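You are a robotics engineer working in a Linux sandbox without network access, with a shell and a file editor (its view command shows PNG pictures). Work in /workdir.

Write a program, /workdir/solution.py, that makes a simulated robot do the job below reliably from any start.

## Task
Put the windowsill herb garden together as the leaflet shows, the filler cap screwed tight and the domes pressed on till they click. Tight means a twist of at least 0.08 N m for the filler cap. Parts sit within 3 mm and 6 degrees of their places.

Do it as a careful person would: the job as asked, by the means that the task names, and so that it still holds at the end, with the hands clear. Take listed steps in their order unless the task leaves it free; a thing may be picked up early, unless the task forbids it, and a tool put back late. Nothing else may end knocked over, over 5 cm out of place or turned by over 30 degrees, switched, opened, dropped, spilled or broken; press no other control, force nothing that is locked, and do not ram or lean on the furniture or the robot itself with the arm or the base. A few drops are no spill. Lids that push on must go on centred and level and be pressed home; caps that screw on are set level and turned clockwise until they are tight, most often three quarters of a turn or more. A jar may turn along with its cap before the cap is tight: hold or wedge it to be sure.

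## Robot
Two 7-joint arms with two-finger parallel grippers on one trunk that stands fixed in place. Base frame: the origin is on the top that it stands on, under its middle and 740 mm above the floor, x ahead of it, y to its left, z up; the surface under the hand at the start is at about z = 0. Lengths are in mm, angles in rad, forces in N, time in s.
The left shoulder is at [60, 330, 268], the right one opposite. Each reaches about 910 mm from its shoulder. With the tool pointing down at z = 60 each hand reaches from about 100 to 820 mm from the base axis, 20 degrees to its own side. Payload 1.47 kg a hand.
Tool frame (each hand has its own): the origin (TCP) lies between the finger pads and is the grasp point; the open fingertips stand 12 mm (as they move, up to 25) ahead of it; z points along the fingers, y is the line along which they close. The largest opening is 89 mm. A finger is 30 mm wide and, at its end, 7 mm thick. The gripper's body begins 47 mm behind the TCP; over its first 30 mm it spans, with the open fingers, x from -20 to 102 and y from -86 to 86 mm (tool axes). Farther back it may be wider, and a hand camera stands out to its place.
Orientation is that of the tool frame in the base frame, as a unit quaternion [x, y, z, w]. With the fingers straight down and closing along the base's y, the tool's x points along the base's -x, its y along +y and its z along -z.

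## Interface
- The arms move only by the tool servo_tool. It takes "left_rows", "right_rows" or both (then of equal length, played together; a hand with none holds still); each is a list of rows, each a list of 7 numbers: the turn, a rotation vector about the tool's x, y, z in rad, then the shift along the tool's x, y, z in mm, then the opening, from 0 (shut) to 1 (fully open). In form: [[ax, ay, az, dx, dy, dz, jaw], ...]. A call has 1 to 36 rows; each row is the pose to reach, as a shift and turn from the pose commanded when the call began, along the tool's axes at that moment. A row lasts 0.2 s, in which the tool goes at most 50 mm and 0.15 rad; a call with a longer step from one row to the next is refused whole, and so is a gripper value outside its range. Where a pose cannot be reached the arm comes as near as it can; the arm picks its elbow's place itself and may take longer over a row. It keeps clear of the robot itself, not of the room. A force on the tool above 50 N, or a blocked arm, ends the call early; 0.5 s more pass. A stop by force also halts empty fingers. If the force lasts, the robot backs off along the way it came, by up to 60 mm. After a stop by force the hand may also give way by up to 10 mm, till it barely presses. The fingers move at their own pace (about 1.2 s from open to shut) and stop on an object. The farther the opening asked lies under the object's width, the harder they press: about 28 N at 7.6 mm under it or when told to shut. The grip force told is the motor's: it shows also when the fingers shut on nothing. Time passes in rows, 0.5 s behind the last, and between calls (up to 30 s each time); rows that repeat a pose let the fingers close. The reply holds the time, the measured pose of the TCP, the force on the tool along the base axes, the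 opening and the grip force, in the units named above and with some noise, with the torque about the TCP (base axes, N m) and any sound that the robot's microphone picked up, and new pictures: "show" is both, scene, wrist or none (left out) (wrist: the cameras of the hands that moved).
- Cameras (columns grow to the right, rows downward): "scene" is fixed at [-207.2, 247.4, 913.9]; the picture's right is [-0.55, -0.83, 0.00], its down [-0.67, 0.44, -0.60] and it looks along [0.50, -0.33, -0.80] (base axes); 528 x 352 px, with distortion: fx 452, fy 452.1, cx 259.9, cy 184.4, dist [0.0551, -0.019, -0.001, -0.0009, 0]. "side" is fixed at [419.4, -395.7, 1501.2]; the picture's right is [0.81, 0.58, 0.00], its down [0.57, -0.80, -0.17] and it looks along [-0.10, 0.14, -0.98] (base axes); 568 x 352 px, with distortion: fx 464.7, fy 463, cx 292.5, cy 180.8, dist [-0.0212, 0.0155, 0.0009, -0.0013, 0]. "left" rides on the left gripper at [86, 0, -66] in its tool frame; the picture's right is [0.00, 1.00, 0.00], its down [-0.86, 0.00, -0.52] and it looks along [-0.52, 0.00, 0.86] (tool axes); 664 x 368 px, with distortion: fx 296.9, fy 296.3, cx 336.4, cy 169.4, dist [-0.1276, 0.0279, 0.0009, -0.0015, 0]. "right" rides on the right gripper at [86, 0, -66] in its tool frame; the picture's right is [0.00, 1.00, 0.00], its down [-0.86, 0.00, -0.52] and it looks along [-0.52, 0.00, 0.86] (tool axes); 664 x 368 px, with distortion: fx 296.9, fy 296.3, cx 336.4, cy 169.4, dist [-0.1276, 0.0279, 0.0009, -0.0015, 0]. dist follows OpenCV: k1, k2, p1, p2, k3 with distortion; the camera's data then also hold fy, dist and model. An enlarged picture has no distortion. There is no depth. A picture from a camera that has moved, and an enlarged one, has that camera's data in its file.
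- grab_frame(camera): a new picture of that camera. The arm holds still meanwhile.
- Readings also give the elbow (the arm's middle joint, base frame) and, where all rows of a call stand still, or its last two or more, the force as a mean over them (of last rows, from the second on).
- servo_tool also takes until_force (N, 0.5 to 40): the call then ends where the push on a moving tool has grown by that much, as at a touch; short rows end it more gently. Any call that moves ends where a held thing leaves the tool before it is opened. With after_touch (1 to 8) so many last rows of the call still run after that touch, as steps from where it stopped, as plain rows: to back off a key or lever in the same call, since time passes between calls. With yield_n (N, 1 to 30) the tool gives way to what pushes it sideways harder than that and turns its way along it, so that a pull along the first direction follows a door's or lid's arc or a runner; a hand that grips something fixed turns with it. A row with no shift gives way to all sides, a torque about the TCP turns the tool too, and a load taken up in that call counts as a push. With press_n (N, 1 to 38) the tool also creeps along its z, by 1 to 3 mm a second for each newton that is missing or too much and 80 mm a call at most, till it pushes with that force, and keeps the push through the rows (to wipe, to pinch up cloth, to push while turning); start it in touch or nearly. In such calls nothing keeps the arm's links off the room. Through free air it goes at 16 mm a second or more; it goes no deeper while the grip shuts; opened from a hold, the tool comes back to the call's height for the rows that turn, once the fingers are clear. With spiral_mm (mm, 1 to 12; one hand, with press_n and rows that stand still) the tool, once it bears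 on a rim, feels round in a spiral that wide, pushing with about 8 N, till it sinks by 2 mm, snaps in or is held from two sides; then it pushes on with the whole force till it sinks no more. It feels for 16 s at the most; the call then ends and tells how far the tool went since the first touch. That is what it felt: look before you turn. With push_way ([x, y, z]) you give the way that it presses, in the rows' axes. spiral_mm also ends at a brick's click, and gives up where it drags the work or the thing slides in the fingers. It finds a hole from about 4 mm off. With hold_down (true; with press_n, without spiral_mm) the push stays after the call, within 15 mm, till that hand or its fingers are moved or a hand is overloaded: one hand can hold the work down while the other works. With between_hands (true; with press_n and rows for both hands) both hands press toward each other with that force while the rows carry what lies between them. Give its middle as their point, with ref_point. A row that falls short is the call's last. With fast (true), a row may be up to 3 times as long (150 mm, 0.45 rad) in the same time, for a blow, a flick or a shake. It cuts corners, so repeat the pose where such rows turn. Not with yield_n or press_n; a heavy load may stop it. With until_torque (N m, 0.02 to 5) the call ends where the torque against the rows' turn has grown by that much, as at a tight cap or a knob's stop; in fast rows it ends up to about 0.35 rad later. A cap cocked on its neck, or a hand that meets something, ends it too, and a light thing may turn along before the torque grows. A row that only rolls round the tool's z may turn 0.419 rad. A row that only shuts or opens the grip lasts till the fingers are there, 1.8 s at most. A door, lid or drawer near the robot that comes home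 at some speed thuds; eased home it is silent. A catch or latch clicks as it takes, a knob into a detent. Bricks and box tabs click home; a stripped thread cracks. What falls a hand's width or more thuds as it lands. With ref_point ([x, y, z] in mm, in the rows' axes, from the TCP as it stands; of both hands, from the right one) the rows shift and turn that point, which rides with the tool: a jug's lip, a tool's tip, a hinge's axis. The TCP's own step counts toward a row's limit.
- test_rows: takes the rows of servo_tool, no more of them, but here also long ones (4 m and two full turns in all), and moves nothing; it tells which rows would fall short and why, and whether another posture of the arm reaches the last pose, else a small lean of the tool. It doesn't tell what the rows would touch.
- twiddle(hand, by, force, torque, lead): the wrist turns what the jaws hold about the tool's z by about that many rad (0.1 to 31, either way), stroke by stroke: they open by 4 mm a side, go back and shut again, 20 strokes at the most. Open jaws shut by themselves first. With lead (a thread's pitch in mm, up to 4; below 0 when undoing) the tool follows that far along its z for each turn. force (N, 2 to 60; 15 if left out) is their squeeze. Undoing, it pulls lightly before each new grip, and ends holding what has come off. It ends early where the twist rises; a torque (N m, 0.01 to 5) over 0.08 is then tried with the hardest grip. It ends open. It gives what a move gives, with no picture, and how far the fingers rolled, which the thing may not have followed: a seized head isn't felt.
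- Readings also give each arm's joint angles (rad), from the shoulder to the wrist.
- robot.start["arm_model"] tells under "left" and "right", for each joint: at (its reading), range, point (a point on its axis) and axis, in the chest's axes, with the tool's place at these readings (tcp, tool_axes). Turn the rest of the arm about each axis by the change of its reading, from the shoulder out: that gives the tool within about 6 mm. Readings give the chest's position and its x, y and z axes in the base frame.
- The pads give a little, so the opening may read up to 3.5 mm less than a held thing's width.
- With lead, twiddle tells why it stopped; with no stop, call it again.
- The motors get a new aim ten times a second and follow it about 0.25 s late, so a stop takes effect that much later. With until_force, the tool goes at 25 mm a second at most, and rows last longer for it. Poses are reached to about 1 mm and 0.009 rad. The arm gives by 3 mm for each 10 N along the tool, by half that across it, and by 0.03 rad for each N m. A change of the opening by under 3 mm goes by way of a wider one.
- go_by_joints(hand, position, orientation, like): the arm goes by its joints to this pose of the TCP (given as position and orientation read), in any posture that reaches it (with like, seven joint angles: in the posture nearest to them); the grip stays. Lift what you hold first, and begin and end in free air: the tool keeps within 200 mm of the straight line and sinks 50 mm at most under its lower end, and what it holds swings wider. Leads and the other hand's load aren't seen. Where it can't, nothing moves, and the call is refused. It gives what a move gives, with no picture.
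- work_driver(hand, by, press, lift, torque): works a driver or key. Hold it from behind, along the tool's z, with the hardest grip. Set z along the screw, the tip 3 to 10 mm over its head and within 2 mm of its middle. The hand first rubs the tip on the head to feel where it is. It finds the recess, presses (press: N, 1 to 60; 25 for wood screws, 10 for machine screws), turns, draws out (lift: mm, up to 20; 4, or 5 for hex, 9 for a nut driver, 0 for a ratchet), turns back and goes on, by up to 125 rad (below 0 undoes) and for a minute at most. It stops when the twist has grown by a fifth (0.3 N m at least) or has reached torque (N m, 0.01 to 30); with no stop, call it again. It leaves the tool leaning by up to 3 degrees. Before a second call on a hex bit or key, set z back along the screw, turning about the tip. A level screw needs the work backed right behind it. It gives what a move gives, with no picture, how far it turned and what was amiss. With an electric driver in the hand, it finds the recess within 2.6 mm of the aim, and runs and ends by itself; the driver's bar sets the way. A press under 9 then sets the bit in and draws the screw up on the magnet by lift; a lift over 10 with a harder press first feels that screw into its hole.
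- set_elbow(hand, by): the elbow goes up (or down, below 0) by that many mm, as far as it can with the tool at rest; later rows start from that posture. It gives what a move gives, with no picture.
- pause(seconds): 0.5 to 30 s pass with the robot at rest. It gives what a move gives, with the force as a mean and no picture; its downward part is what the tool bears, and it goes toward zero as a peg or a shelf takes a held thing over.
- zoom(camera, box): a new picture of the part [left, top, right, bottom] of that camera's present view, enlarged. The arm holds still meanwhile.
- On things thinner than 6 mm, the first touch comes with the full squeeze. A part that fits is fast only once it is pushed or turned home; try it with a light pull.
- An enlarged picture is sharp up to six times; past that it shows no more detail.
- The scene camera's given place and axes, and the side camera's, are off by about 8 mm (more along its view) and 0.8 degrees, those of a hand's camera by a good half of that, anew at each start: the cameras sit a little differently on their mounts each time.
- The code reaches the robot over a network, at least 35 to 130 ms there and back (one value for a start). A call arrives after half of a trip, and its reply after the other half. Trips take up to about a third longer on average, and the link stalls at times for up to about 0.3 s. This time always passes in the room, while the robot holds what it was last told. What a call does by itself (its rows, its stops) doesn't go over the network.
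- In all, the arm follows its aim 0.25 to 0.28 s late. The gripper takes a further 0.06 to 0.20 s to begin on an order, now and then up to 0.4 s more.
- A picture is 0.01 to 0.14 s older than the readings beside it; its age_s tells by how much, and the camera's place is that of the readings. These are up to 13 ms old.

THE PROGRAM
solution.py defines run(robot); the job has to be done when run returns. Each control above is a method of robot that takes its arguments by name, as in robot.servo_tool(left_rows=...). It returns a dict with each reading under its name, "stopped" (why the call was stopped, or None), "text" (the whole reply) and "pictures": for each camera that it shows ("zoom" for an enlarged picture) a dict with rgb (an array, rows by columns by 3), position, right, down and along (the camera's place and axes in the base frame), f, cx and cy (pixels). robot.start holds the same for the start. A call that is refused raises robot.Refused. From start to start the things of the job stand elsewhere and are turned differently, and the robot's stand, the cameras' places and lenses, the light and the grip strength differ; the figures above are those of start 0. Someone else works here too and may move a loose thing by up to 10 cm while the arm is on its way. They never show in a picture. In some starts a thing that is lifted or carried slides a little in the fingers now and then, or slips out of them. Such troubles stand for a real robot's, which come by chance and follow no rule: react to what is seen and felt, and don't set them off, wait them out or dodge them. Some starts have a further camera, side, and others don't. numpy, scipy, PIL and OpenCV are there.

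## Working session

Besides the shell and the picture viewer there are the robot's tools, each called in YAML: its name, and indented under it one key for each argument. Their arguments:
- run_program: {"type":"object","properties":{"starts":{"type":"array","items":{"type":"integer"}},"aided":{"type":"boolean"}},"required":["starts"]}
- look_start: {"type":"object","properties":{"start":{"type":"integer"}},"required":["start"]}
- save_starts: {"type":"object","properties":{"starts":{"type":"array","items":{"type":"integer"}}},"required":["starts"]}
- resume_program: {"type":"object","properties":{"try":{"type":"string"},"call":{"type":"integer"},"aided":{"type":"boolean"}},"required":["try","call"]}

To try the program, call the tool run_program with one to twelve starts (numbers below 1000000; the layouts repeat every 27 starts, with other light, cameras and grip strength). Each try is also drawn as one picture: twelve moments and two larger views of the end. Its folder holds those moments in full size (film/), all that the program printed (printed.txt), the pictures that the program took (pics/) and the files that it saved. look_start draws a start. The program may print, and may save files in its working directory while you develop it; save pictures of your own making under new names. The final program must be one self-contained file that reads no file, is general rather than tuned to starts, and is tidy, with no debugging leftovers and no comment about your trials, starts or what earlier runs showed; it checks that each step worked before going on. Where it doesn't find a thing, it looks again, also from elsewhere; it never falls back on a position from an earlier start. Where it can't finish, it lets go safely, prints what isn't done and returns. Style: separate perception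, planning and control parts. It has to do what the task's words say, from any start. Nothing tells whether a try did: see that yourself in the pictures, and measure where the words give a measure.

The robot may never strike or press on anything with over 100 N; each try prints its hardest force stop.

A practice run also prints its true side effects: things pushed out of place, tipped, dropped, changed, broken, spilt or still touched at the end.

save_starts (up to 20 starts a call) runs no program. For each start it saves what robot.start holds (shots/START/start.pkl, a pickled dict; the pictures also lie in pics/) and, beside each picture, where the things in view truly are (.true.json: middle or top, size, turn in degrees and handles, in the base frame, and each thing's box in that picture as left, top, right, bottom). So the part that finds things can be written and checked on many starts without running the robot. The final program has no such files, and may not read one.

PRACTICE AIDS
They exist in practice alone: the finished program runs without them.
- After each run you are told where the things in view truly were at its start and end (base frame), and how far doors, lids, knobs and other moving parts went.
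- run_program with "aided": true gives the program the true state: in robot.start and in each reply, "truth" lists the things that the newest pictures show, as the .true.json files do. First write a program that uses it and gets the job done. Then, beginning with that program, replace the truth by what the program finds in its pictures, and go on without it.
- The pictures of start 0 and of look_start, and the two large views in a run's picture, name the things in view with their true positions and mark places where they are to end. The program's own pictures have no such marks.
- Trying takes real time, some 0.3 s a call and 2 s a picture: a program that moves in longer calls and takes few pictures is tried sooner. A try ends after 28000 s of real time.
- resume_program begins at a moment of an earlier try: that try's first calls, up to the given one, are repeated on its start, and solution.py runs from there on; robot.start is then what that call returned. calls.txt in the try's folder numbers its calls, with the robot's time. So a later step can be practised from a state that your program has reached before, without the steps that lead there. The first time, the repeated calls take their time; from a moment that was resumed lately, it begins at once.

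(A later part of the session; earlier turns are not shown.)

```bash
cd /workdir && wc -l src/*.py && cat src/a_head.py src/b_kit.py && cat build.py tmp/dev.py tools/rec.py
```

```text
  102 src/a_head.py
  142 src/b_kit.py
  295 src/c_camera.py
  316 src/d_eyes.py
  148 src/e_arm.py
  406 src/f_planner.py
  164 src/g_control.py
  258 src/h_job.py
 1831 total
"""Puts the windowsill herb garden together with two arms and their hand cameras.

The file has five parts: geometry, the kit, perception, planning and control.
Lengths are in mm and angles in rad; a pose is a 4 x 4 matrix in the base frame.
"""
import copy
from collections import namedtuple
from dataclasses import dataclass, field
from functools import cached_property

import cv2
import numpy as np
from scipy import ndimage
from scipy.spatial.transform import Rotation

HANDS = ("left", "right")


def other_hand(hand):
    return HANDS[1 - HANDS.index(hand)]


class Setback(Exception):
    """A step didn't work; the part in question is looked for and tried again."""


# ======================================================================================
# Geometry
# ======================================================================================

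def wrap(angle):
    return (angle + np.pi) % (2 * np.pi) - np.pi


def unit(v):
    return v / np.maximum(np.linalg.norm(v, axis=-1, keepdims=True), 1e-9)


def _axis_turn(angle, i, j):
    angle = np.asarray(angle, float)
    m = np.broadcast_to(np.eye(3), angle.shape + (3, 3)).copy()
    m[..., i, i] = m[..., j, j] = np.cos(angle)
    m[..., j, i] = np.sin(angle)
    m[..., i, j] = -np.sin(angle)
    return m


def rot_y(angle):
    return _axis_turn(angle, 2, 0)


def rot_z(angle):
    return _axis_turn(angle, 0, 1)


def make_pose(point=(0, 0, 0), turn=np.eye(3)):
    pose = np.eye(4)
    pose[:3, :3], pose[:3, 3] = turn, point
    return pose


def flat_pose(x, y, z=0.0, yaw=0.0):
    return make_pose((x, y, z), rot_z(yaw))


def twist_pose(twist):
    """The pose for a rotation vector followed by a shift, six numbers in all."""
    return make_pose(twist[3:], Rotation.from_rotvec(twist[:3]).as_matrix())


def twist_of(pose):
    return np.r_[Rotation.from_matrix(pose[:3, :3]).as_rotvec(), pose[:3, 3]]


def tool_pose(point, heading, lean=0.0):
    """Fingers down, the camera on the side `heading`, the fingers leaning toward that side."""
    return make_pose(point, rot_z(heading) @ np.diag([1.0, -1.0, -1.0]) @ rot_y(lean))


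def inverse(pose):
    return np.linalg.inv(pose)


def apply(pose, points):
    return np.asarray(points, float) @ pose[:3, :3].T + pose[:3, 3]


def raised(pose, height):
    return make_pose((0, 0, height)) @ pose


def yaw_of(pose):
    return float(np.arctan2(pose[1, 0], pose[0, 0]))


def tilt_of(pose):
    return float(np.arccos(np.clip(pose[2, 2], -1, 1)))


def distance(a, b):
    """The level distance between two poses."""
    return float(np.linalg.norm(a[:2, 3] - b[:2, 3]))


# ======================================================================================
# The kit
# ======================================================================================

@dataclass(frozen=True)
class Solid:
    """An upright block or drum in its thing's frame, whose origin is at the thing's foot."""
    x: float
    y: float
    half_x: float
    half_y: float
    low: float
    high: float
    round: bool
    taper: float = 0.0      # by how much a drum's radius is less at its lower end

    def radius(self, z):
        return self.half_x - self.taper * np.clip((self.high - z) / max(self.high - self.low, 1e-6), 0, 1)

    def halves(self, z):
        return np.array([self.radius(z), self.radius(z) + self.half_y - self.half_x, 0])

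    def distance(self, points):
        """From points (..., 3) to the solid; below 0 inside it."""
        dx, dy, z = points[..., 0] - self.x, points[..., 1] - self.y, points[..., 2]
        if self.round:
            beside = np.hypot(dx, dy) - self.radius(z)
        else:
            dx, dy = np.abs(dx) - self.half_x, np.abs(dy) - self.half_y
            beside = np.hypot(np.maximum(dx, 0), np.maximum(dy, 0)) + np.minimum(np.maximum(dx, dy), 0)
        above = np.maximum(z - self.high, self.low - z)
        return np.hypot(np.maximum(beside, 0), np.maximum(above, 0)) + np.minimum(np.maximum(beside, above), 0)

    def crossed(self, starts, ends):
        """Which of the lines from starts (n, 3) to ends (n, 3) go through the solid."""
        starts, ways = starts - [self.x, self.y, 0], ends - starts + 1e-9
        a = ([-self.half_x, -self.half_y, self.low] - starts) / ways
        b = ([self.half_x, self.half_y, self.high] - starts) / ways
        enter, leave = np.maximum(np.minimum(a, b).max(1), 0), np.minimum(np.maximum(a, b).min(1), 1)
        hit = enter < leave
        if self.round and hit.any():
            nearest = -(starts * ways)[:, :2].sum(1) / (ways[:, :2] ** 2).sum(1)
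            points = starts + np.array([enter, np.clip(nearest, enter, leave), leave])[..., None] * ways
            hit &= (np.hypot(points[..., 0], points[..., 1]) < self.radius(points[..., 2])).any(0)
        return hit


def block(length, width, low, high, x=0.0, y=0.0):
    return Solid(x, y, length / 2, width / 2, low, high, False)


def drum(radius, low, high, x=0.0, taper=0.0):
    return Solid(x, 0.0, radius, radius, low, high, True, taper)


@dataclass(frozen=True)
class Grip:
    """Where the TCP goes in the part's frame, the part's width there and the sides the camera may take."""
    point: tuple
    width: float
    opening: float
    headings: tuple = (0.0,)


@dataclass(frozen=True, eq=False)
class Kind:
    name: str
    solids: tuple
    grip: Grip = None
    turns: int = 1      # in how many turns about its upright axis it looks alike; 0 for any
    clear: bool = False     # it hides nothing

    @property
    def height(self):
        return max(solid.high for solid in self.solids)


@dataclass(eq=False)
class Thing:
    kind: Kind
    pose: np.ndarray
    step: object = None     # the leaflet's step that it fulfils, once it is put in
    lost: bool = False      # it isn't where the pose says

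    def distance(self, points):
        local = apply(inverse(self.pose), points)
        return np.min([solid.distance(local) for solid in self.kind.solids], 0)

    def crossed(self, starts, ends):
        to_local = inverse(self.pose)
        starts, ends = apply(to_local, starts), apply(to_local, ends)
        return np.any([solid.crossed(starts, ends) for solid in self.kind.solids], 0)


POT_HOLES = (16.0, -46.0, -108.0)
GAUGE_HOLE, NECK, SOCKET = 62.0, 115.0, 64.0
HOLDER_HOLE, HOLDER_FLOOR = 35.0, 5.0
ACROSS = (np.pi / 2, -np.pi / 2)

TANK = Kind("tank", (block(300, 100, 0, 60), block(32, 28, 0, 60, y=SOCKET)))
HOLDER = Kind("holder", (block(130, 60, 0, 33),), turns=2)
DECK = Kind("deck", (block(291, 91, 0, 8), drum(15, 8, 20, x=NECK)),
            Grip((-15, 0, 25.5), 19.6, 55, ACROSS))
CAP = Kind("filler cap", (drum(19.4, 0.2, 15.5),), Grip((0, 0, 27.5), 38.6, 58), turns=0)
GAUGE = Kind("water gauge", (drum(6.1, 3.5, 46), drum(9, 46, 77.6), drum(5.8, 77.6, 80.4, taper=-3.2)),
             Grip((0, 0, 84), 17.8, 38), turns=0)
BASKET = Kind("basket", (drum(20.5, 0, 34, taper=3.3), drum(25.8, 34, 44), drum(21, 44, 49)),
              Grip((0, 0, 57.5), 50.8, 68), turns=0)
PLUG = Kind("plug", (drum(17.1, 0, 52.3, taper=3.8), drum(8, 58, 66)), Grip((0, 0, 69), 33.6, 52), turns=0)
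DOME = Kind("dome", (drum(25, 0, 37),), Grip((0, 0, 30), 50.0, 68), turns=0, clear=True)
POST = Kind("lamp post", (block(14, 14, 2, 168), block(11.4, 11.4, 168, 170)),
            Grip((0, 0, 157), 14.1, 36), turns=4)
BAR = Kind("lamp bar", (block(259, 35.3, 3.4, 12.4), block(24.4, 36, 1.1, 11.1, y=34),
                        block(24, 24, 0, 26, y=SOCKET)), Grip((0, SOCKET, 29), 24.2, 46, ACROSS))

KIT = {TANK: 1, HOLDER: 1, DECK: 1, CAP: 1, GAUGE: 1, BASKET: 3, PLUG: 3, DOME: 3, POST: 1, BAR: 1}


@dataclass(frozen=True, eq=False)
class Step:
    """A part, its pose on the part of an earlier step, and how far above that it first meets the others."""
    kind: Kind
    base: object
    seat: np.ndarray
    depth: float


def leaflet_steps():
    tank = Step(TANK, None, np.eye(4), 0)
    deck = Step(DECK, tank, flat_pose(0, 0, 52), 8)
    baskets = [Step(BASKET, deck, flat_pose(x, 0, -26), 34) for x in POT_HOLES]
    post = Step(POST, tank, flat_pose(0, SOCKET, 25), 35)
    return [tank, deck, Step(CAP, deck, flat_pose(NECK, 0, 8), 12),
            Step(GAUGE, deck, flat_pose(GAUGE_HOLE, 0, -38), 46), *baskets,
            *(Step(PLUG, basket, flat_pose(0, 0, 3), 46) for basket in baskets),
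            *(Step(DOME, basket, flat_pose(0, 0, 44), 6) for basket in baskets),
            post, Step(BAR, post, flat_pose(0, -SOCKET, 148), 22)]


STEPS = leaflet_steps()
import glob,sys
parts=sorted(glob.glob('/workdir/src/[a-z]_*.py'))
s=''.join(open(p).read() for p in parts)
open('/workdir/tools/sol.py','w').write(s)
if len(sys.argv)>1 and sys.argv[1]!='final': s+='\n\n'+open(sys.argv[1]).read()
if len(sys.argv)>1: open('/workdir/solution.py','w').write(s)
print(len(s.split('\n')),'lines')
open('/workdir/tools/sol.py','a').write('\nRoom.of_kind=lambda self,kind:[t for t in self.things if t.kind is kind]\n')
import sys,time,os,traceback;sys.path.insert(0,'/workdir/tools')
from rec import Rec
import truth as TR, types
S=types.SimpleNamespace(**globals())
np.set_printoptions(precision=1,suppress=True,linewidth=200)
_print=print
def print(*a):
    R.note('PRINT',*a);_print(*a,'[%d]'%R.n)
def versus(tag,thing,pics,others,limit=1.5):
    sh,n=support([thing],pics,others);k=thing.kind;ex=''
    c=[t for t in R.last.get('truth',[]) if TR.kinds(S).get(t['name'].split()[-1]) is k]
    mid=apply(thing.pose,{BAR:[0,29.3,13],TANK:[0,14,30],GAUGE:[0,0,40.5],CAP:[0,0,8],DOME:[0,0,18.5]}.get(k,[0,0,k.height/2]))
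    if c:
        t=min(c,key=lambda t:np.linalg.norm(t['centre']-mid));d=mid-t['centre']
        ex='err %s tilt %.1f/%s'%(d,np.degrees(tilt_of(thing.pose)),t['tilt'])+(' yaw %.1f'%np.degrees(wrap(k.turns*(yaw_of(thing.pose)-np.radians(t['yaw'])))/k.turns) if k.turns else '')
        if np.linalg.norm(d[:2])>limit or abs(d[2])>2.5: ex+=' BIG'
    R.note('   >',tag,k.name,'%.2f/%d'%(sh,n),ex)
def spy(name,after):
    fn=getattr(Eyes,name)
    def f(self,*a):
        before=[(t.kind.name,t.pose.copy(),t.step and STEPS.index(t.step),t.lost) for t in self.room.things]
        idx=[next((i for i,t in enumerate(self.room.things) if t is x),None) for x in a]
        R.before=before;R.state(name,before,idx,{h:(c.error,c.table) for h,c in self.cameras.items()})
        p0=a[0].pose.copy() if isinstance(a[0],Thing) else None
        try: return fn(self,*a)
        finally: after(self,p0,*a)
    setattr(Eyes,name,f)
spy('locate',lambda s,p0,t,p,r:versus('locate',t,[p],s.room.things))
def _held(s,p0,t,p):
    d=twist_of(inverse(p.tool)@t.pose@inverse(p0)@p.tool);versus('held d%s p%.1f'%(d[3:],np.degrees(d[1])),t,[p],s.room.things)
spy('held',_held)
spy('seat',lambda s,p0,st,p:versus('base g%.2f'%support(s.room.garden(),[p],s.room.things)[0],s.room.part_of(st.base),[p],s.room.things))
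spy('is_seated',lambda s,p0,t,ps:versus('seated %s'%twist_of(inverse(s.room.seat_of(t.step))@t.pose)[3:],t,ps,s.room.things))
spy('find_again',lambda s,p0,ps:[versus('again lost=%s'%t.lost,t,ps,s.room.things) for t,p in zip(s.room.things,R.before) if t.lost or p[3] or np.abs(t.pose-p[1]).max()>1e-6])
def _stock(s,p0,ps):
    import pickle;pickle.dump(s.room.heights,open('heights.pkl','wb'))
    R.note('   > stock',' '.join('%s %.2f'%(t.kind.name[-4:],support([t],ps,s.room.things)[0]) for t in s.room.things),[twist_of(c.error)*[57,57,57,1,1,1] for c in s.cameras.values()])
spy('take_stock',_stock)
def labelled(name):
    fn=getattr(Assembly,name)
    def f(self,*a):
        old=R.label;k=next((x.kind.name for x in a if hasattr(x,'kind')),'');R.label=name+' '+k;R.note('==',R.label)
        try: return fn(self,*a)
        finally: R.label=old
    setattr(Assembly,name,f)
for n in('survey','pick','put_in','set_down','search_for'): labelled(n)
def run(robot):
    global R,A
    R=Rec(robot);A=Assembly(R)
    try: A.run()
    except Exception as e: print('CRASH',traceback.format_exc()[-600:])
import pickle,time,os,glob,numpy as np,cv2
class Rec:
    """wraps the robot, logs all replies"""
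    def __init__(s,robot):
        s._r=robot;s.Refused=robot.Refused;s.start=robot.start;s.label='';s.f=open('log.pkl','wb');s.last=robot.start;s.n=0
        s.g=open('states.pkl','wb');s.txt=open('trace.txt','w');s._log('start',{},robot.start)
    def note(s,*a): print(*a,file=s.txt,flush=True)
    def state(s,*a):
        pickle.dump((s.n,)+a,s.g);s.g.flush()
    def _log(s,name,kw,r):
        d={k:v for k,v in r.items() if k not in('pictures','arm_model')}
        d['pictures']={c:{**p,'rgb':cv2.imencode('.png',p['rgb'])[1]} for c,p in (r.get('pictures') or {}).items() if c in('left','right','zoom')}
        pickle.dump(dict(n=s.n,call=name,kw=kw,label=s.label,reply=d),s.f);s.f.flush()
        h=kw.get('hand') or kw.get('camera') or ('left' if 'left_rows' in kw else 'right')
        ex=[l[:150] for l in r.get('text','').split('\n') if l and not l.startswith(('left_','right_','chest','time','stops so')) and 'joints allow' not in l]
        o={k:v for k,v in kw.items() if k not in('hand','camera','left_rows','right_rows','show','position','orientation','like')}
        rows=kw.get(h+'_rows')
        if name=='grab_frame': s.note(s.n,'pic',h,s.label)
        elif h+'_position' in r: s.note(s.n,name[:5],h[0],r.get('time'),r[h+'_position'],'F',r[h+'_force'],'T',r[h+'_torque'],'gap',r[h+'_finger_gap'],('rows%d %s'%(len(rows),np.round(rows[-1],2).tolist())) if rows else 'dq%.2f'%abs(np.array(kw['like'])-r[h+'_joint angles']).max() if 'like' in kw else '',o or '',ex or '')
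    def __getattr__(s,name):
        fn=getattr(s._r,name)
        def call(**kw):
            try: r=fn(**kw)
            except s.Refused as e:
                s.note('REFUSED',name,str(e)[:200],np.round(kw.get('position',0)),np.round(kw.get('like',0),2));raise
            s.n+=1;s.last=r;s._log(name,kw,r);return r
        return call
def load(d,name='log'):
    L=[];f=open(d+'/'+name+'.pkl','rb')
    while True:
        try: e=pickle.load(f)
        except EOFError: return L
        L.append(e)
def pic(e,h=None):
    P=e['reply']['pictures'];h=h or next(iter(P));p=dict(P[h]);p['rgb']=cv2.imdecode(p['rgb'],1);return h,p
```

```bash
cd /workdir && cat src/c_camera.py src/d_eyes.py
```

```text
# ======================================================================================
# Perception: pictures and the edges that things show in them
# ======================================================================================

CAMERA_TILT = 0.5435
CAMERA_IN_TOOL = make_pose((86.5, 0, -67.1), rot_y(-CAMERA_TILT) @ rot_z(np.pi / 2))

# A tone weighs red, green and blue, each taken relative to the table's. It is high on the material it names.
GREEN, BLUE, RED = (-2.5, 3.3, -0.8), (-0.8, 0.0, 0.8), (1.5, -1.5, 0.0)
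PALE, DARK, BROWN, WARM = (-0.9, 0.0, 1.8), (-0.6, -0.6, 0.0), (2.0, -4.0, 0.0), (3.0, -1.0, -1.2)
MIRROR = (0.0, 0.0, 0.0)    # bare metal has no tone of its own: any change of colour may be its edge


@dataclass(eq=False)
class Camera:
    """What is learnt about a hand's camera: how it really sits on its mount, and the table's colour in it."""
    error: np.ndarray = field(default_factory=lambda: np.eye(4))
    table: np.ndarray = None


def gripper(gap):
    """The fingers and their links, a little oversize, as a kind whose frame is the tool's."""
    tip, solids = fingertip(gap), []
    for side in (-1, 1):
        solids += [block(34, thick, tip - back, tip - front, y=side * (gap / 2 + inner + thick / 2))
                   for inner, thick, front, back in ((-1, 11, -2, 20), (-1, 18, 12, 55), (5, 40, 36, 100))]
    return Kind("gripper", tuple(solids))


class Picture:
    """A hand camera's picture, placed by the TCP's reading so that sight and motion agree."""

    def __init__(self, camera, data, tcp, gap):
        self.camera, self.rgb = camera, data["rgb"]
        turn = Rotation.from_matrix(np.c_[data["right"], data["down"], data["along"]]).as_matrix()
        self.tool = make_pose(tcp, turn @ CAMERA_IN_TOOL[:3, :3].T)
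        self.focus, self.centre = np.array([data["f"], data["fy"]]), np.array([data["cx"], data["cy"]])
        self.bend = data["dist"]
        self.gripper = Thing(gripper(gap), self.tool)

    @property
    def pose(self):
        return self.tool @ CAMERA_IN_TOOL @ self.camera.error

    @cached_property
    def colours(self):
        return cv2.GaussianBlur((self.rgb / self.camera.table).astype(np.float32), (0, 0), 0.7)

    @cached_property
    def light(self):
        return cv2.GaussianBlur(self.colours[..., 1], (0, 0), 4) + 0.15

    def project(self, points):
        """The pixels of points (..., 3) in the base frame; those behind the camera fall far outside."""
        local = apply(inverse(self.pose), points)
        x, y = (local[..., :2] / np.maximum(local[..., 2:], 1e-3)).clip(-9, 9).T
        (k1, k2, p1, p2, k3), r2 = self.bend, x * x + y * y
        scale = 1 + r2 * (k1 + r2 * (k2 + r2 * k3)) + 2 * (p1 * y + p2 * x)
        return np.array([x * scale + p2 * r2, y * scale + p1 * r2]).T * self.focus + self.centre

    @property
    def eye(self):
        return self.pose[:3, 3]

    def contains(self, pixels, margin=3):
        return ((pixels > margin) & (pixels < np.array(self.rgb.shape[1::-1]) - 1 - margin)).all(-1)


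def sample(image, pixels):
    """An image's values at pixels (n, m, 2)."""
    return cv2.remap(image, pixels.astype(np.float32), None, cv2.INTER_LINEAR, borderMode=cv2.BORDER_REPLICATE)


Curve = namedtuple("Curve", "points first second tones painted")
Curve.__doc__ = """Points on a thing where a tone falls off. At an edge of its body, first and second are the normals
of the faces that meet there; on a painted face, they are its normal and the way out of the paint."""


def _rim(solid, z):
    """Points round a solid at a height, and the level normals there."""
    if solid.round:
        angles = np.linspace(0, 2 * np.pi, int(20 + 1.2 * solid.half_x), endpoint=False)
        normals = rot_z(angles)[:, :, 0]
        return solid.radius(z) * normals + [solid.x, solid.y, z], normals
    half, points, normals = solid.halves(z), [], []
    for normal in np.array([[1, 0, 0], [0, 1, 0], [-1, 0, 0], [0, -1, 0]]):
        side = half * np.abs(normal[[1, 0, 2]])
        count = int(side.max() / 4) + 4
        points.append(half * normal + np.outer((np.arange(count) + 1) / (count + 1) * 2 - 1, side))
        normals.append(np.tile(normal, (count, 1)))
    return np.vstack(points) + [solid.x, solid.y, z], np.vstack(normals).astype(float)


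def _curve(points, first, second, tone, painted):
    return Curve(*(np.broadcast_to(v, points.shape) for v in (points, first, second, tone)),
                 np.full(len(points), painted))


def joined(curves):
    return Curve(*(np.concatenate(parts) for parts in zip(*curves)))


def paint(solid, tone, inside=True):
    """The border of a solid's top, where the tone lies inside it, or else outside."""
    points, normals = _rim(solid, solid.high)
    return _curve(points, [0.0, 0, 1], normals if inside else -normals, tone, True)


def outline(solid, tone, ends=(-1, 1)):
    """The edges of a solid that may be its silhouette; ends tells which of its rims count."""
    slant, curves = [0, 0, -solid.taper / (solid.high - solid.low)], []
    for end in ends:
        points, normals = _rim(solid, solid.high if end > 0 else solid.low)
        curves.append(_curve(points, [0.0, 0, end], unit(normals + slant), tone, False))
    for z in np.linspace(solid.low, solid.high, int((solid.high - solid.low) / 5) + 2)[1:-1]:
        if solid.round:
            points, normals = _rim(solid, z)
            sides = [unit(normals @ rot_z(way * np.pi / len(points)) + slant) for way in (-1, 1)]
        else:
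            corners = np.array([[1, 1, 0], [1, -1, 0], [-1, 1, 0], [-1, -1, 0]], float)
            points = corners * solid.halves(z) + [solid.x, solid.y, z]
            sides = [corners * [1, 0, 0], corners * [0, 1, 0]]
        curves.append(_curve(points, *sides, tone, False))
    return joined(curves)


def body(kind, tone):
    return joined([outline(solid, tone) for solid in kind.solids])


def finger_pad(side):
    """The far edge and the tip of an open finger's pad."""
    y, along = side * 44.6, np.linspace(0, 1, 16)[:, None]
    edges = (([-14.9, y, 7], [0, 0, -28], [-1.0, 0, 0]), ([-11, y, 10.7], [22, 0, 0], [0, 0, 1.0]))
    return joined([_curve(start + along * way, [0.0, -side, 0], out, DARK, True) for start, way, out in edges])


FINGERS = Kind("open fingers", ())
LOOKS = {kind: joined(curves) for kind, curves in {
    FINGERS: [finger_pad(-1), finger_pad(1)],
    TANK: [body(TANK, PALE), paint(block(14.7, 14.7, 0, 60, y=SOCKET), DARK)],
    HOLDER: [body(HOLDER, BROWN)],
    DECK: [paint(DECK.solids[0], GREEN), paint(drum(6.2, 0, 8, x=GAUGE_HOLE), GREEN, False)]
    + [paint(drum(21, 0, 8, x=x), GREEN, False) for x in POT_HOLES],
    CAP: [body(CAP, BLUE)],
    GAUGE: [outline(drum(6.1, 0, 3.5, taper=2.9), PALE, [-1]), outline(GAUGE.solids[0], PALE, [-1]),
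            outline(drum(9, 46, 73), PALE, [-1]), outline(drum(9, 73, 77.6), RED, [1]),
            outline(GAUGE.solids[2], RED, [1])],
    BASKET: [body(BASKET, DARK)],
    PLUG: [outline(PLUG.solids[0], DARK)],
    DOME: [paint(drum(25.8, 0, 4.1), PALE), paint(drum(22.4, 0, 4.1), PALE, False)],
    POST: [outline(POST.solids[0], MIRROR), paint(POST.solids[1], MIRROR)],
    BAR: [body(BAR, PALE), paint(block(240, 7.7, 0, 14.2), GREEN)]}.items()}
SEATED_LOOKS = {**LOOKS, PLUG: outline(PLUG.solids[0], WARM, [1])}    # against its basket, a plug isn't dark


class Edges:
    """The points of a thing's edges that a picture should show, given what may hide them."""

    def __init__(self, picture, thing, hiding=()):
        self.picture, self.thing = picture, thing
        look, turn, eye = (SEATED_LOOKS if thing.step else LOOKS)[thing.kind], thing.pose[:3, :3], picture.eye
        points, first, second = apply(thing.pose, look.points), look.first @ turn.T, look.second @ turn.T
        sight = unit(points - eye)
        facing = (first * sight).sum(1)
        keep = np.flatnonzero(np.where(look.painted, facing < -0.2, facing * (second * sight).sum(1) < 0)
                              & picture.contains(picture.project(points)))
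        points, first, second, sight, painted = (v[keep] for v in (points, first, second, sight, look.painted))
        along = unit(np.cross(first, second))
        out = unit(np.cross(along, sight))
        out *= np.sign((out * (second + first * ~painted[:, None])).sum(1))[:, None]
        beside = points + np.where(painted[:, None], 0.8 * first, 0.006 * out * np.linalg.norm(
            points - eye, axis=1, keepdims=True))
        hidden = ~painted & thing.crossed(beside, beside + 300 * sight)
        for other in hiding:
            if len(keep) and not other.kind.clear:
                hidden |= other.crossed(beside if other is thing else points - 2 * sight, eye[None])
        self.index = keep[~hidden]
        self.local, self.tones = look.points[self.index], look.tones[self.index]
        self.along, self.out = along[~hidden], out[~hidden]
        self.update()

    def __len__(self):
        return len(self.local)

    def update(self):
        """Projects the points anew: their pixels, how these move with the points, and the outward normals."""
        self.points = apply(self.thing.pose, self.local)
        pixels = self.picture.project(self.points[:, None] + np.vstack([np.zeros(3), 0.1 * np.eye(3)]))
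        self.pixels, self.rates = pixels[:, 0], (pixels[:, 1:] - pixels[:, :1]) / 0.1
        normals = unit(np.einsum("ni,nij->nj", self.along, self.rates))[:, ::-1] * [1, -1]
        self.normals = normals * np.sign(np.einsum("ni,nij,nj->n", self.out, self.rates, normals))[:, None]

    def strength(self, pixels):
        """How sharply each point's tone falls off outward at pixels (n, m, 2); about 1 at a clear edge."""
        inner, outer = (sample(self.picture.colours, pixels + way * self.normals[:, None]) for way in (-0.75, 0.75))
        fall = np.where(self.tones.any(1)[:, None], np.einsum("nmc,nc->nm", inner - outer, self.tones),
                        np.linalg.norm(inner - outer, axis=-1))
        return 2 * fall / sample(self.picture.light, self.pixels[:, None])

    def measure(self, reach):
        """How many pixels outward of each point its edge lies, and whether there is one within reach."""
        steps = np.arange(-reach - 0.5, reach + 0.6, 0.5)
        profile = self.strength(self.pixels[:, None] + steps[:, None] * self.normals[:, None])
        before, here, after = profile[:, :-2], profile[:, 1:-1], profile[:, 2:]
        worth = np.where((here >= before) & (here > after) & (here > 0.15), here, 0)
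        best = np.argmax(np.sqrt(worth) * np.exp(-0.5 * (steps[1:-1] / reach) ** 2), axis=1)
        before, here, after, worth = (v[np.arange(len(best)), best] for v in (before, here, after, worth))
        return steps[best + 1] + 0.25 * (after - before) / np.maximum(2 * here - before - after, 1e-6), worth > 0

    def twist_rates(self, frame):
        """How the pixels (n, 6, 2) move when the thing turns about and shifts along a frame's axes."""
        axes = frame[:3, :3].T
        moves = np.concatenate([np.cross(axes, self.points[:, None] - frame[:3, 3]),
                                np.broadcast_to(axes, (len(self), 3, 3))], 1)
        return moves @ self.rates


class Unknown:
    """Things that move as one, or a camera on its mount, and how far off they may be in each of six ways."""

    def __init__(self, spread, things=(), frame=None, camera=None):
        self.spread, self.things, self.camera = np.maximum(spread, 1e-6), things, camera
        self.frame = things[0].pose if things and frame is None else frame
        self.twist = np.zeros(6)

    def shift(self, twist):
        self.twist += twist
        if self.camera:
            self.camera.error = self.camera.error @ twist_pose(twist)
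        else:
            motion = self.frame @ twist_pose(twist) @ inverse(self.frame)
            for thing in self.things:
                thing.pose = motion @ thing.pose
            self.frame = motion @ self.frame

    def edges(self, pictures, others):
        if self.camera:
            return [Edges(picture, Thing(FINGERS, picture.tool)) for picture in pictures
                    if picture.camera is self.camera]
        return edges_of(self.things, pictures, others)

    def rates(self, edges):
        if edges.picture.camera is self.camera:
            return -edges.twist_rates(edges.picture.pose)
        return edges.twist_rates(self.frame) if edges.thing in self.things else None


def edges_of(things, pictures, others):
    found = (Edges(picture, thing, {picture.gripper, thing, *others}) for picture in pictures for thing in things)
    return [edges for edges in found if len(edges) > 3]


def search(unknown, pictures, others, twists):
    """Moves an unknown by that one of the twists (m, 6) which puts most of its edges on edges of the pictures."""
    score = -0.5 * ((twists / unknown.spread) ** 2).sum(1)
    for edges in unknown.edges(pictures, others):
        pixels = edges.pixels[:, None] + twists @ unknown.rates(edges)
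        score = score + (edges.strength(pixels).clip(0, 0.7) * edges.picture.contains(pixels)).sum(0)
    unknown.shift(twists[np.argmax(score)])


def adjust(unknowns, pictures, others, reaches=(4, 3, 2, 1.5)):
    """Fits the unknowns to the pictures' edges by robust least squares."""
    spread = np.concatenate([unknown.spread for unknown in unknowns])
    for turn, reach in enumerate(reaches):
        if turn % 2 == 0:
            seen = [edges for unknown in unknowns for edges in unknown.edges(pictures, others)]
        rates, offsets = [np.zeros((0, len(spread)))], [np.zeros(0)]
        for edges in seen:
            edges.update()
            offset, found = edges.measure(reach)
            rate = [np.zeros((len(edges), 6)) if part is None else np.einsum("nij,nj->ni", part, edges.normals)
                    for part in (unknown.rates(edges) for unknown in unknowns)]
            rates.append(np.hstack(rate)[found] * spread)
            offsets.append(offset[found])
        rates, offsets = np.vstack(rates), np.concatenate(offsets)
        gone, step = np.concatenate([unknown.twist for unknown in unknowns]) / spread, np.zeros(len(spread))
        for width in np.geomspace(reach, reach / 4, 4):
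            weighted = rates.T / (1 + ((offsets - rates @ step) / width) ** 2)
            step = np.linalg.solve(weighted @ rates + np.eye(len(spread)), weighted @ offsets - gone)
        for unknown, twist in zip(unknowns, (step * spread).reshape(-1, 6)):
            unknown.shift(twist)


def support(things, pictures, others):
    """The share of the things' edge points that the pictures bear out, and how many points there are."""
    hits = [np.zeros(0)]
    for edges in edges_of(things, pictures, others):
        offset, found = edges.measure(2)
        hits.append(found & (np.abs(offset) < 1.2))
    hits = np.concatenate(hits)
    return hits.sum() / max(len(hits), 1), len(hits)


# ======================================================================================
< truncated lines 299-326 >
...els = picture.project(points)
        self.colours, self.seen = sample(picture.colours, pixels), picture.contains(pixels)
        self.rough = sample(ndimage.morphological_gradient(np.log(picture.colours[..., 1] + 0.1), 5), pixels)
        self.seen[self.seen] = ~picture.gripper.crossed(points[self.seen], self.eye[None])

    def lifted(self, layer, height):
        """A layer of the map as it would be if all that the picture shows lay at this height."""
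        scale = self.eye[2] / max(self.eye[2] - height, 1)
        row, column = (1 - scale) * (self.eye[:2] - MAP_CORNER) / CELL
        return cv2.warpAffine(layer.astype(np.float32), np.array([[scale, 0, column], [0, scale, row]]),
                              MAP_SHAPE[::-1], flags=cv2.INTER_LINEAR | cv2.WARP_INVERSE_MAP)

    def tone(self, tone):
        """By how much each cell has more of a tone than the table."""
        more = self.colours @ np.float32(tone) / (self.colours.mean(-1) + 0.15) - sum(tone) / 1.15
        return more.clip(0, 0.6) * self.seen


def tone_map(views, height, tone):
    total = sum(view.lifted(view.tone(tone), height) for view in views)
    return total / np.maximum(sum(view.lifted(view.seen, height) for view in views), 1)


def border_filter(points, normals):
    """A filter for the map that answers to a fall along the normals at these points."""
    half = int(np.abs(points).max() / CELL) + 4
    bins = [CELL * (np.arange(-half, half + 2) - 0.5)] * 2
    inner, outer = (np.histogram2d(*(points + way * normals).T, bins)[0] for way in (-3, 3))
    return cv2.GaussianBlur(inner - outer, (0, 0), 0.6).astype(np.float32)


def proposals(kind, views, count, base=0.0):
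    """Upright poses at which the borders of a kind's top faces stand out in the views, the best first."""
    look = paint(drum(5, 0, 62), GREEN) if kind is PLUG else LOOKS[kind]    # a plug's sprout shows best
    top = look.first[:, 2] == 1
    points, normals = look.points[top], unit(look.second[top, :2])
    faces, face_of = np.unique(np.c_[points[:, 2], look.tones[top]], axis=0, return_inverse=True)
    maps = [tone_map(views, base + height, tone) for height, *tone in faces]
    best, best_yaw = np.zeros(MAP_SHAPE), np.zeros(MAP_SHAPE)
    for yaw in np.arange(0, 2 * np.pi / kind.turns, 0.07) if kind.turns else [0.0]:
        turn = rot_z(yaw)[:2, :2].T
        score = sum(cv2.filter2D(layer, -1, border_filter(points[face_of == i, :2] @ turn,
                                                          normals[face_of == i] @ turn))
                    for i, layer in enumerate(maps))
        best_yaw[score > best] = yaw
        best = np.maximum(best, score)
    cells = np.argwhere((best == ndimage.maximum_filter(best, 7)) & (best > 0.3 * best.max()))
    cells = cells[np.argsort(-best[tuple(cells.T)])[:count]]
    return [flat_pose(*(MAP_CORNER + CELL * cell), base, best_yaw[tuple(cell)]) for cell in cells]


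def twist_grid(*ranges):
    """All twists made of one value from each of six ranges."""
    return np.stack(np.meshgrid(*ranges), -1).reshape(-1, 6).astype(float)


def span(half, step):
    return np.arange(-half, half + step / 2, step)


def on_table(things, reach):
    """The unknown for things that may have slid by `reach` and turned about as much at their ends."""
    kind = things[0].kind
    return Unknown([0, 0, reach / (kind.solids[0].half_x + 50) * (kind.turns > 0), reach, reach, 0], things)


def track_down(things, pictures, others, reach):
    """Fits things that stand within `reach` of where they are thought to be."""
    unknown = on_table(things, reach)
    turn = unknown.spread[2]
    search(unknown, pictures, others, twist_grid(0, 0, span(turn, turn / 4) if things[0].kind.turns else 0,
                                                 span(reach, reach / 8), span(reach, reach / 8), 0))
    adjust([unknown], pictures, others, (3, 2, 1.5, 1.5))


def overlap(thing, other):
    """Whether two things would stand in the same place."""
    return any((b.distance(apply(a.pose, LOOKS[a.kind].points * [0.8, 0.8, 0.1] + [0, 0, 4])) < 0).any()
               for a, b in ((thing, other), (other, thing)))


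def calibrate_on_fingers(camera, pictures):
    unknown = Unknown([0.007, 0.007, 0.007, 5, 5, 8], camera=camera)
    search(unknown, pictures, (), twist_grid(0, 0, 0, span(12, 1), span(12, 1), span(21, 1.5)))
    adjust([unknown], pictures, (), (8, 6, 4, 2))
    return unknown


def fitted(kind, poses, pictures, known):
    """Things fitted at these poses and the share of their edges that the pictures bear out, the best first."""
    found = []
    for pose in poses:
        thing = Thing(kind, pose)
        if not any(overlap(thing, other) for other in known):
            track_down([thing], pictures, known, 6)
            share, count = support([thing], pictures, known)
            found.append((share * count / (count + 10), thing))
    return sorted(found, key=lambda entry: -entry[0])


def find(kind, poses, pictures, known, count=1):
    """Up to `count` things of a kind that stand near some of these poses, clear of the known things."""
    found = []
    for share, thing in fitted(kind, poses, pictures, known):
        if share > LEAST_SUPPORT.get(kind, 0.55) and not any(overlap(thing, other) for other in found):
            found.append(thing)
    return found[:count]


def find_kit(pictures):
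    views, things = [TopView(picture) for picture in pictures], []
    for kind in (DECK, TANK, BAR, CAP, BASKET, PLUG, DOME):
        things += find(kind, proposals(kind, views, 6 + KIT[kind]), pictures, things, KIT[kind])
    for gauge in find(GAUGE, proposals(GAUGE, views, 6, HOLDER_FLOOR), pictures, things):
        around = [flat_pose(*gauge.pose[:2, 3], 0, yaw) @ flat_pose(HOLDER_HOLE, 0)
                  for yaw in np.arange(0, 2 * np.pi, 0.1)]
        around.sort(key=lambda pose: -support([Thing(HOLDER, pose)], pictures, [gauge, *things])[0])
        for holder in find(HOLDER, around[:4], pictures, things):
            post = Thing(POST, holder.pose @ flat_pose(HOLDER_HOLE, 0, HOLDER_FLOOR))
            things += [gauge, holder, post]
    return things


def table_colour(hand, pictures):
    points = SHOULDER[hand] * [1, 1, 0] + twist_grid(0, 0, 0, np.arange(90, 390, 8), span(300, 8), 0)[:, 3:]
    colours = []
    for picture in pictures:
        pixels = picture.project(points)
        columns, rows = pixels[picture.contains(pixels) & ~picture.gripper.crossed(points, picture.eye[None])].T
        colours.append(picture.rgb[rows.astype(int), columns.astype(int)])
    return np.median(np.vstack(colours), 0)


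def large_areas(mask, least):
    areas = ndimage.label(mask)[0]
    return mask & (np.bincount(areas.ravel())[areas] >= least)


def open_ground(view, things):
    """Where a view shows the kit or the bare table, and where it shows these or something like the floor."""
    points, shade = cell_centres(), np.log(cv2.blur(view.colours, (2, 2)) + 0.02)
    kit = np.zeros(MAP_SHAPE, bool)
    kit[view.seen] = np.any([thing.crossed(points[view.seen], view.eye[None]) for thing in things], 0)
    kit = ndimage.binary_dilation(kit, iterations=3)
    front = view.seen & ~kit & (np.abs(points[..., 0] - 170) < 170) & (shade[..., 1] > -0.7)
    red, green, blue = np.moveaxis(shade - (np.median(shade[front], 0) if front.any() else 0), -1, 0)
    smooth = view.rough < 0.2
    table = kit | smooth & (np.abs(blue - red + 0.04) < 0.18) & (red - green < 0.09) & (green > -1.1)
    floor = smooth & (blue - red < 0.14) & (red - green > 0.03) & (green < -0.3)
    return [large_areas(ndimage.binary_opening(mask & view.seen, np.ones((7, 7))), 700)
            for mask in (table, table | floor)]


def stranger_heights(pictures, things):
    """How high anything but the kit may stand on each cell: up to the lowest level that a view sees through."""
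    heights, points = np.full(MAP_SHAPE, MAP_LEVELS[-1]), cell_centres()
    for view in map(TopView, pictures):
        table, ground = open_ground(view, things)
        for level in np.r_[0, MAP_LEVELS[:-1]]:
            heights[(view.lifted(table if level < 50 else ground, level) > 0.5) & (heights > level)] = level
    for foot, radius in ((SHOULDER["left"], 95), (SHOULDER["right"], 95), (np.zeros(3), 70)):
        heights[np.linalg.norm((points - foot)[..., :2], axis=-1) < radius] = 0    # the robot itself
    heights[points[..., 0] < 0] = 0
    return ndimage.grey_opening(heights * large_areas(heights > 0, 120), 3)


def leaning_leaflet(heights, deck):
    """Trims the map behind the deck, where the leaflet leans back on its easel and no view sees through."""
    x, y = np.moveaxis(cell_centres()[..., :2] - deck.pose[:2, 3], -1, 0)
    behind = (x > 0) & (np.abs(y) < 300)
    depth = CELL * np.cumsum(np.maximum.accumulate(behind & (heights > 0)), 0)
    return np.where(behind, np.minimum(heights, LEAFLET_SLOPE * depth), heights)


def bears_out(thing, pictures, others):
    """Whether the pictures show a thing at its pose."""
    share, count = support([thing], pictures, others)
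    return count >= 10 and share > LEAST_SUPPORT.get(thing.kind, 0.55) - 0.1


class Eyes:
    """Keeps the room's things where the pictures show them."""

    def __init__(self, room):
        self.room = room
        self.cameras = {hand: Camera() for hand in HANDS}

    def take_stock(self, pictures):
        """Calibrates the cameras, finds the kit and maps all else; gives the kinds of which some are missing."""
        mounts = []
        for hand, camera in self.cameras.items():
            own = [picture for picture in pictures if picture.camera is camera]
            if not own:
                return list(KIT)
            camera.error = np.eye(4)
            if camera.table is None:
                camera.table = table_colour(hand, own)
            mounts.append(calibrate_on_fingers(camera, own))
        things = find_kit(pictures)
        missing = [kind for kind, count in KIT.items() if sum(thing.kind is kind for thing in things) < count]
        if not missing:
            adjust(mounts + [on_table([thing], 3) for thing in things], pictures, things, (4, 3, 2, 2, 1.5, 1.5))
            deck = next(thing for thing in things if thing.kind is DECK)
            self.room.furnish(things, leaning_leaflet(stranger_heights(pictures, things), deck))
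        return missing

    def locate(self, thing, picture, reach):
        """Fits a loose part that should stand within `reach` of its pose."""
        pose = thing.pose
        track_down([thing], [picture], self.room.things, reach)
        if not bears_out(thing, [picture], self.room.things):
            thing.pose, thing.lost = pose, True
            raise Setback(f"the {thing.kind.name} isn't where it was")

    def find_again(self, pictures):
        """Looks for the lost things all over the pictures. Loose parts that don't show in their places join them."""
        room, views = self.room, [TopView(picture) for picture in pictures]
        for thing in room.loose():
            known = [other for other in room.things if not other.lost]
            share, count = support([thing], pictures, known)
            thing.lost |= count > 30 and share < 0.25
        for thing in room.things:
            if thing.lost:
                self._find_group(room.garden() if thing.step else [thing], pictures, views)

    def _find_group(self, group, pictures, views):
        """Looks for things that have moved as one, by that of them which shows best."""
        lead = next((member for member in group if member.kind is DECK), group[0])
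        known = [other for other in self.room.things if other not in group and not other.lost]
        places = [inverse(lead.pose) @ member.pose for member in group]
        best = LEAST_SUPPORT.get(lead.kind, 0.55)
        for pose in [lead.pose] + proposals(lead.kind, views, 8, lead.pose[2, 3] if lead.step else 0.0):
            trial = [Thing(member.kind, pose @ place, member.step) for member, place in zip(group, places)]
            if not any(overlap(trial[0], other) for other in known):
                track_down(trial, pictures, known + trial, 6)
                share, count = support(trial, pictures, known + trial)
                if share * count / (count + 10) > best:
                    best = share * count / (count + 10)
                    for member, found in zip(group, trial):
                        member.pose, member.lost = found.pose, False

    def locate_garden(self, picture):
        """Fits all that is put together so far as one piece, unless a part in the hand hides it."""
        garden = self.room.garden()
        if support(garden, [picture], self.room.things)[1] < 40:
            return
        poses = [thing.pose for thing in garden]
        track_down(garden, [picture], self.room.things, 4)
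        if support(garden, [picture], self.room.things)[0] < 0.4:
            for thing, pose in zip(garden, poses):
                thing.pose = pose
            garden[0].lost = True
            raise Setback("the tank isn't where it was")

    def seat(self, step, picture):
        """Where a step's part has to go, measured on the very part that is to bear it."""
        self.locate_garden(picture)
        base = self.room.part_of(step.base)
        adjust([Unknown(PLAY[base.kind], [base])], [picture], self.room.things, (2, 1.5))
        return self.room.seat_of(step)

    def held(self, thing, picture):
        """Fits the part in the fingers. It may have slid down between them, and the lopsided bar may have swung."""
        across, up = picture.tool[:3, 1], thing.pose[:3, 2]
        level = unit(np.cross(across, up))
        pads = make_pose(apply(picture.tool, (0, 0, 18)), np.c_[level, across, np.cross(level, across)])
        swing, pose, fits = 0.3 if thing.kind is BAR else 0.045, thing.pose, []
        for slid in (False, True):
            thing.pose = pose
            unknown = Unknown([0.004, swing / 3 if slid else 0.008, 0.006, 0.5, 0.2, 10 if slid else 0.6],
                              [thing], pads)
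            for size in (1, 0.3) if slid else ():
                search(unknown, [picture], self.room.things,
                       size * twist_grid(0, span(swing, 0.015), 0, span(1, 1), 0, span(24, 1)))
            adjust([unknown], [picture], self.room.things, (3, 2, 1.5, 1.5))
            fits.append((support([thing], [picture], self.room.things)[0], thing.pose))
        (kept, pose), (slid, slid_pose) = fits
        thing.pose = slid_pose if slid > max(kept + 0.2, 0.55) else pose

    def is_seated(self, thing, pictures):
        """Whether a part that was just put in shows in its seat."""
        seat = thing.pose = self.room.seat_of(thing.step)
        adjust([Unknown(PLAY[thing.kind], [thing])], pictures, self.room.things, (3, 2, 1.5, 1.5))
        off = twist_of(inverse(seat) @ thing.pose)
        return (bears_out(thing, pictures, self.room.things)
                and np.linalg.norm(off[3:]) < 3 and np.linalg.norm(off[:3]) < 0.09)
```

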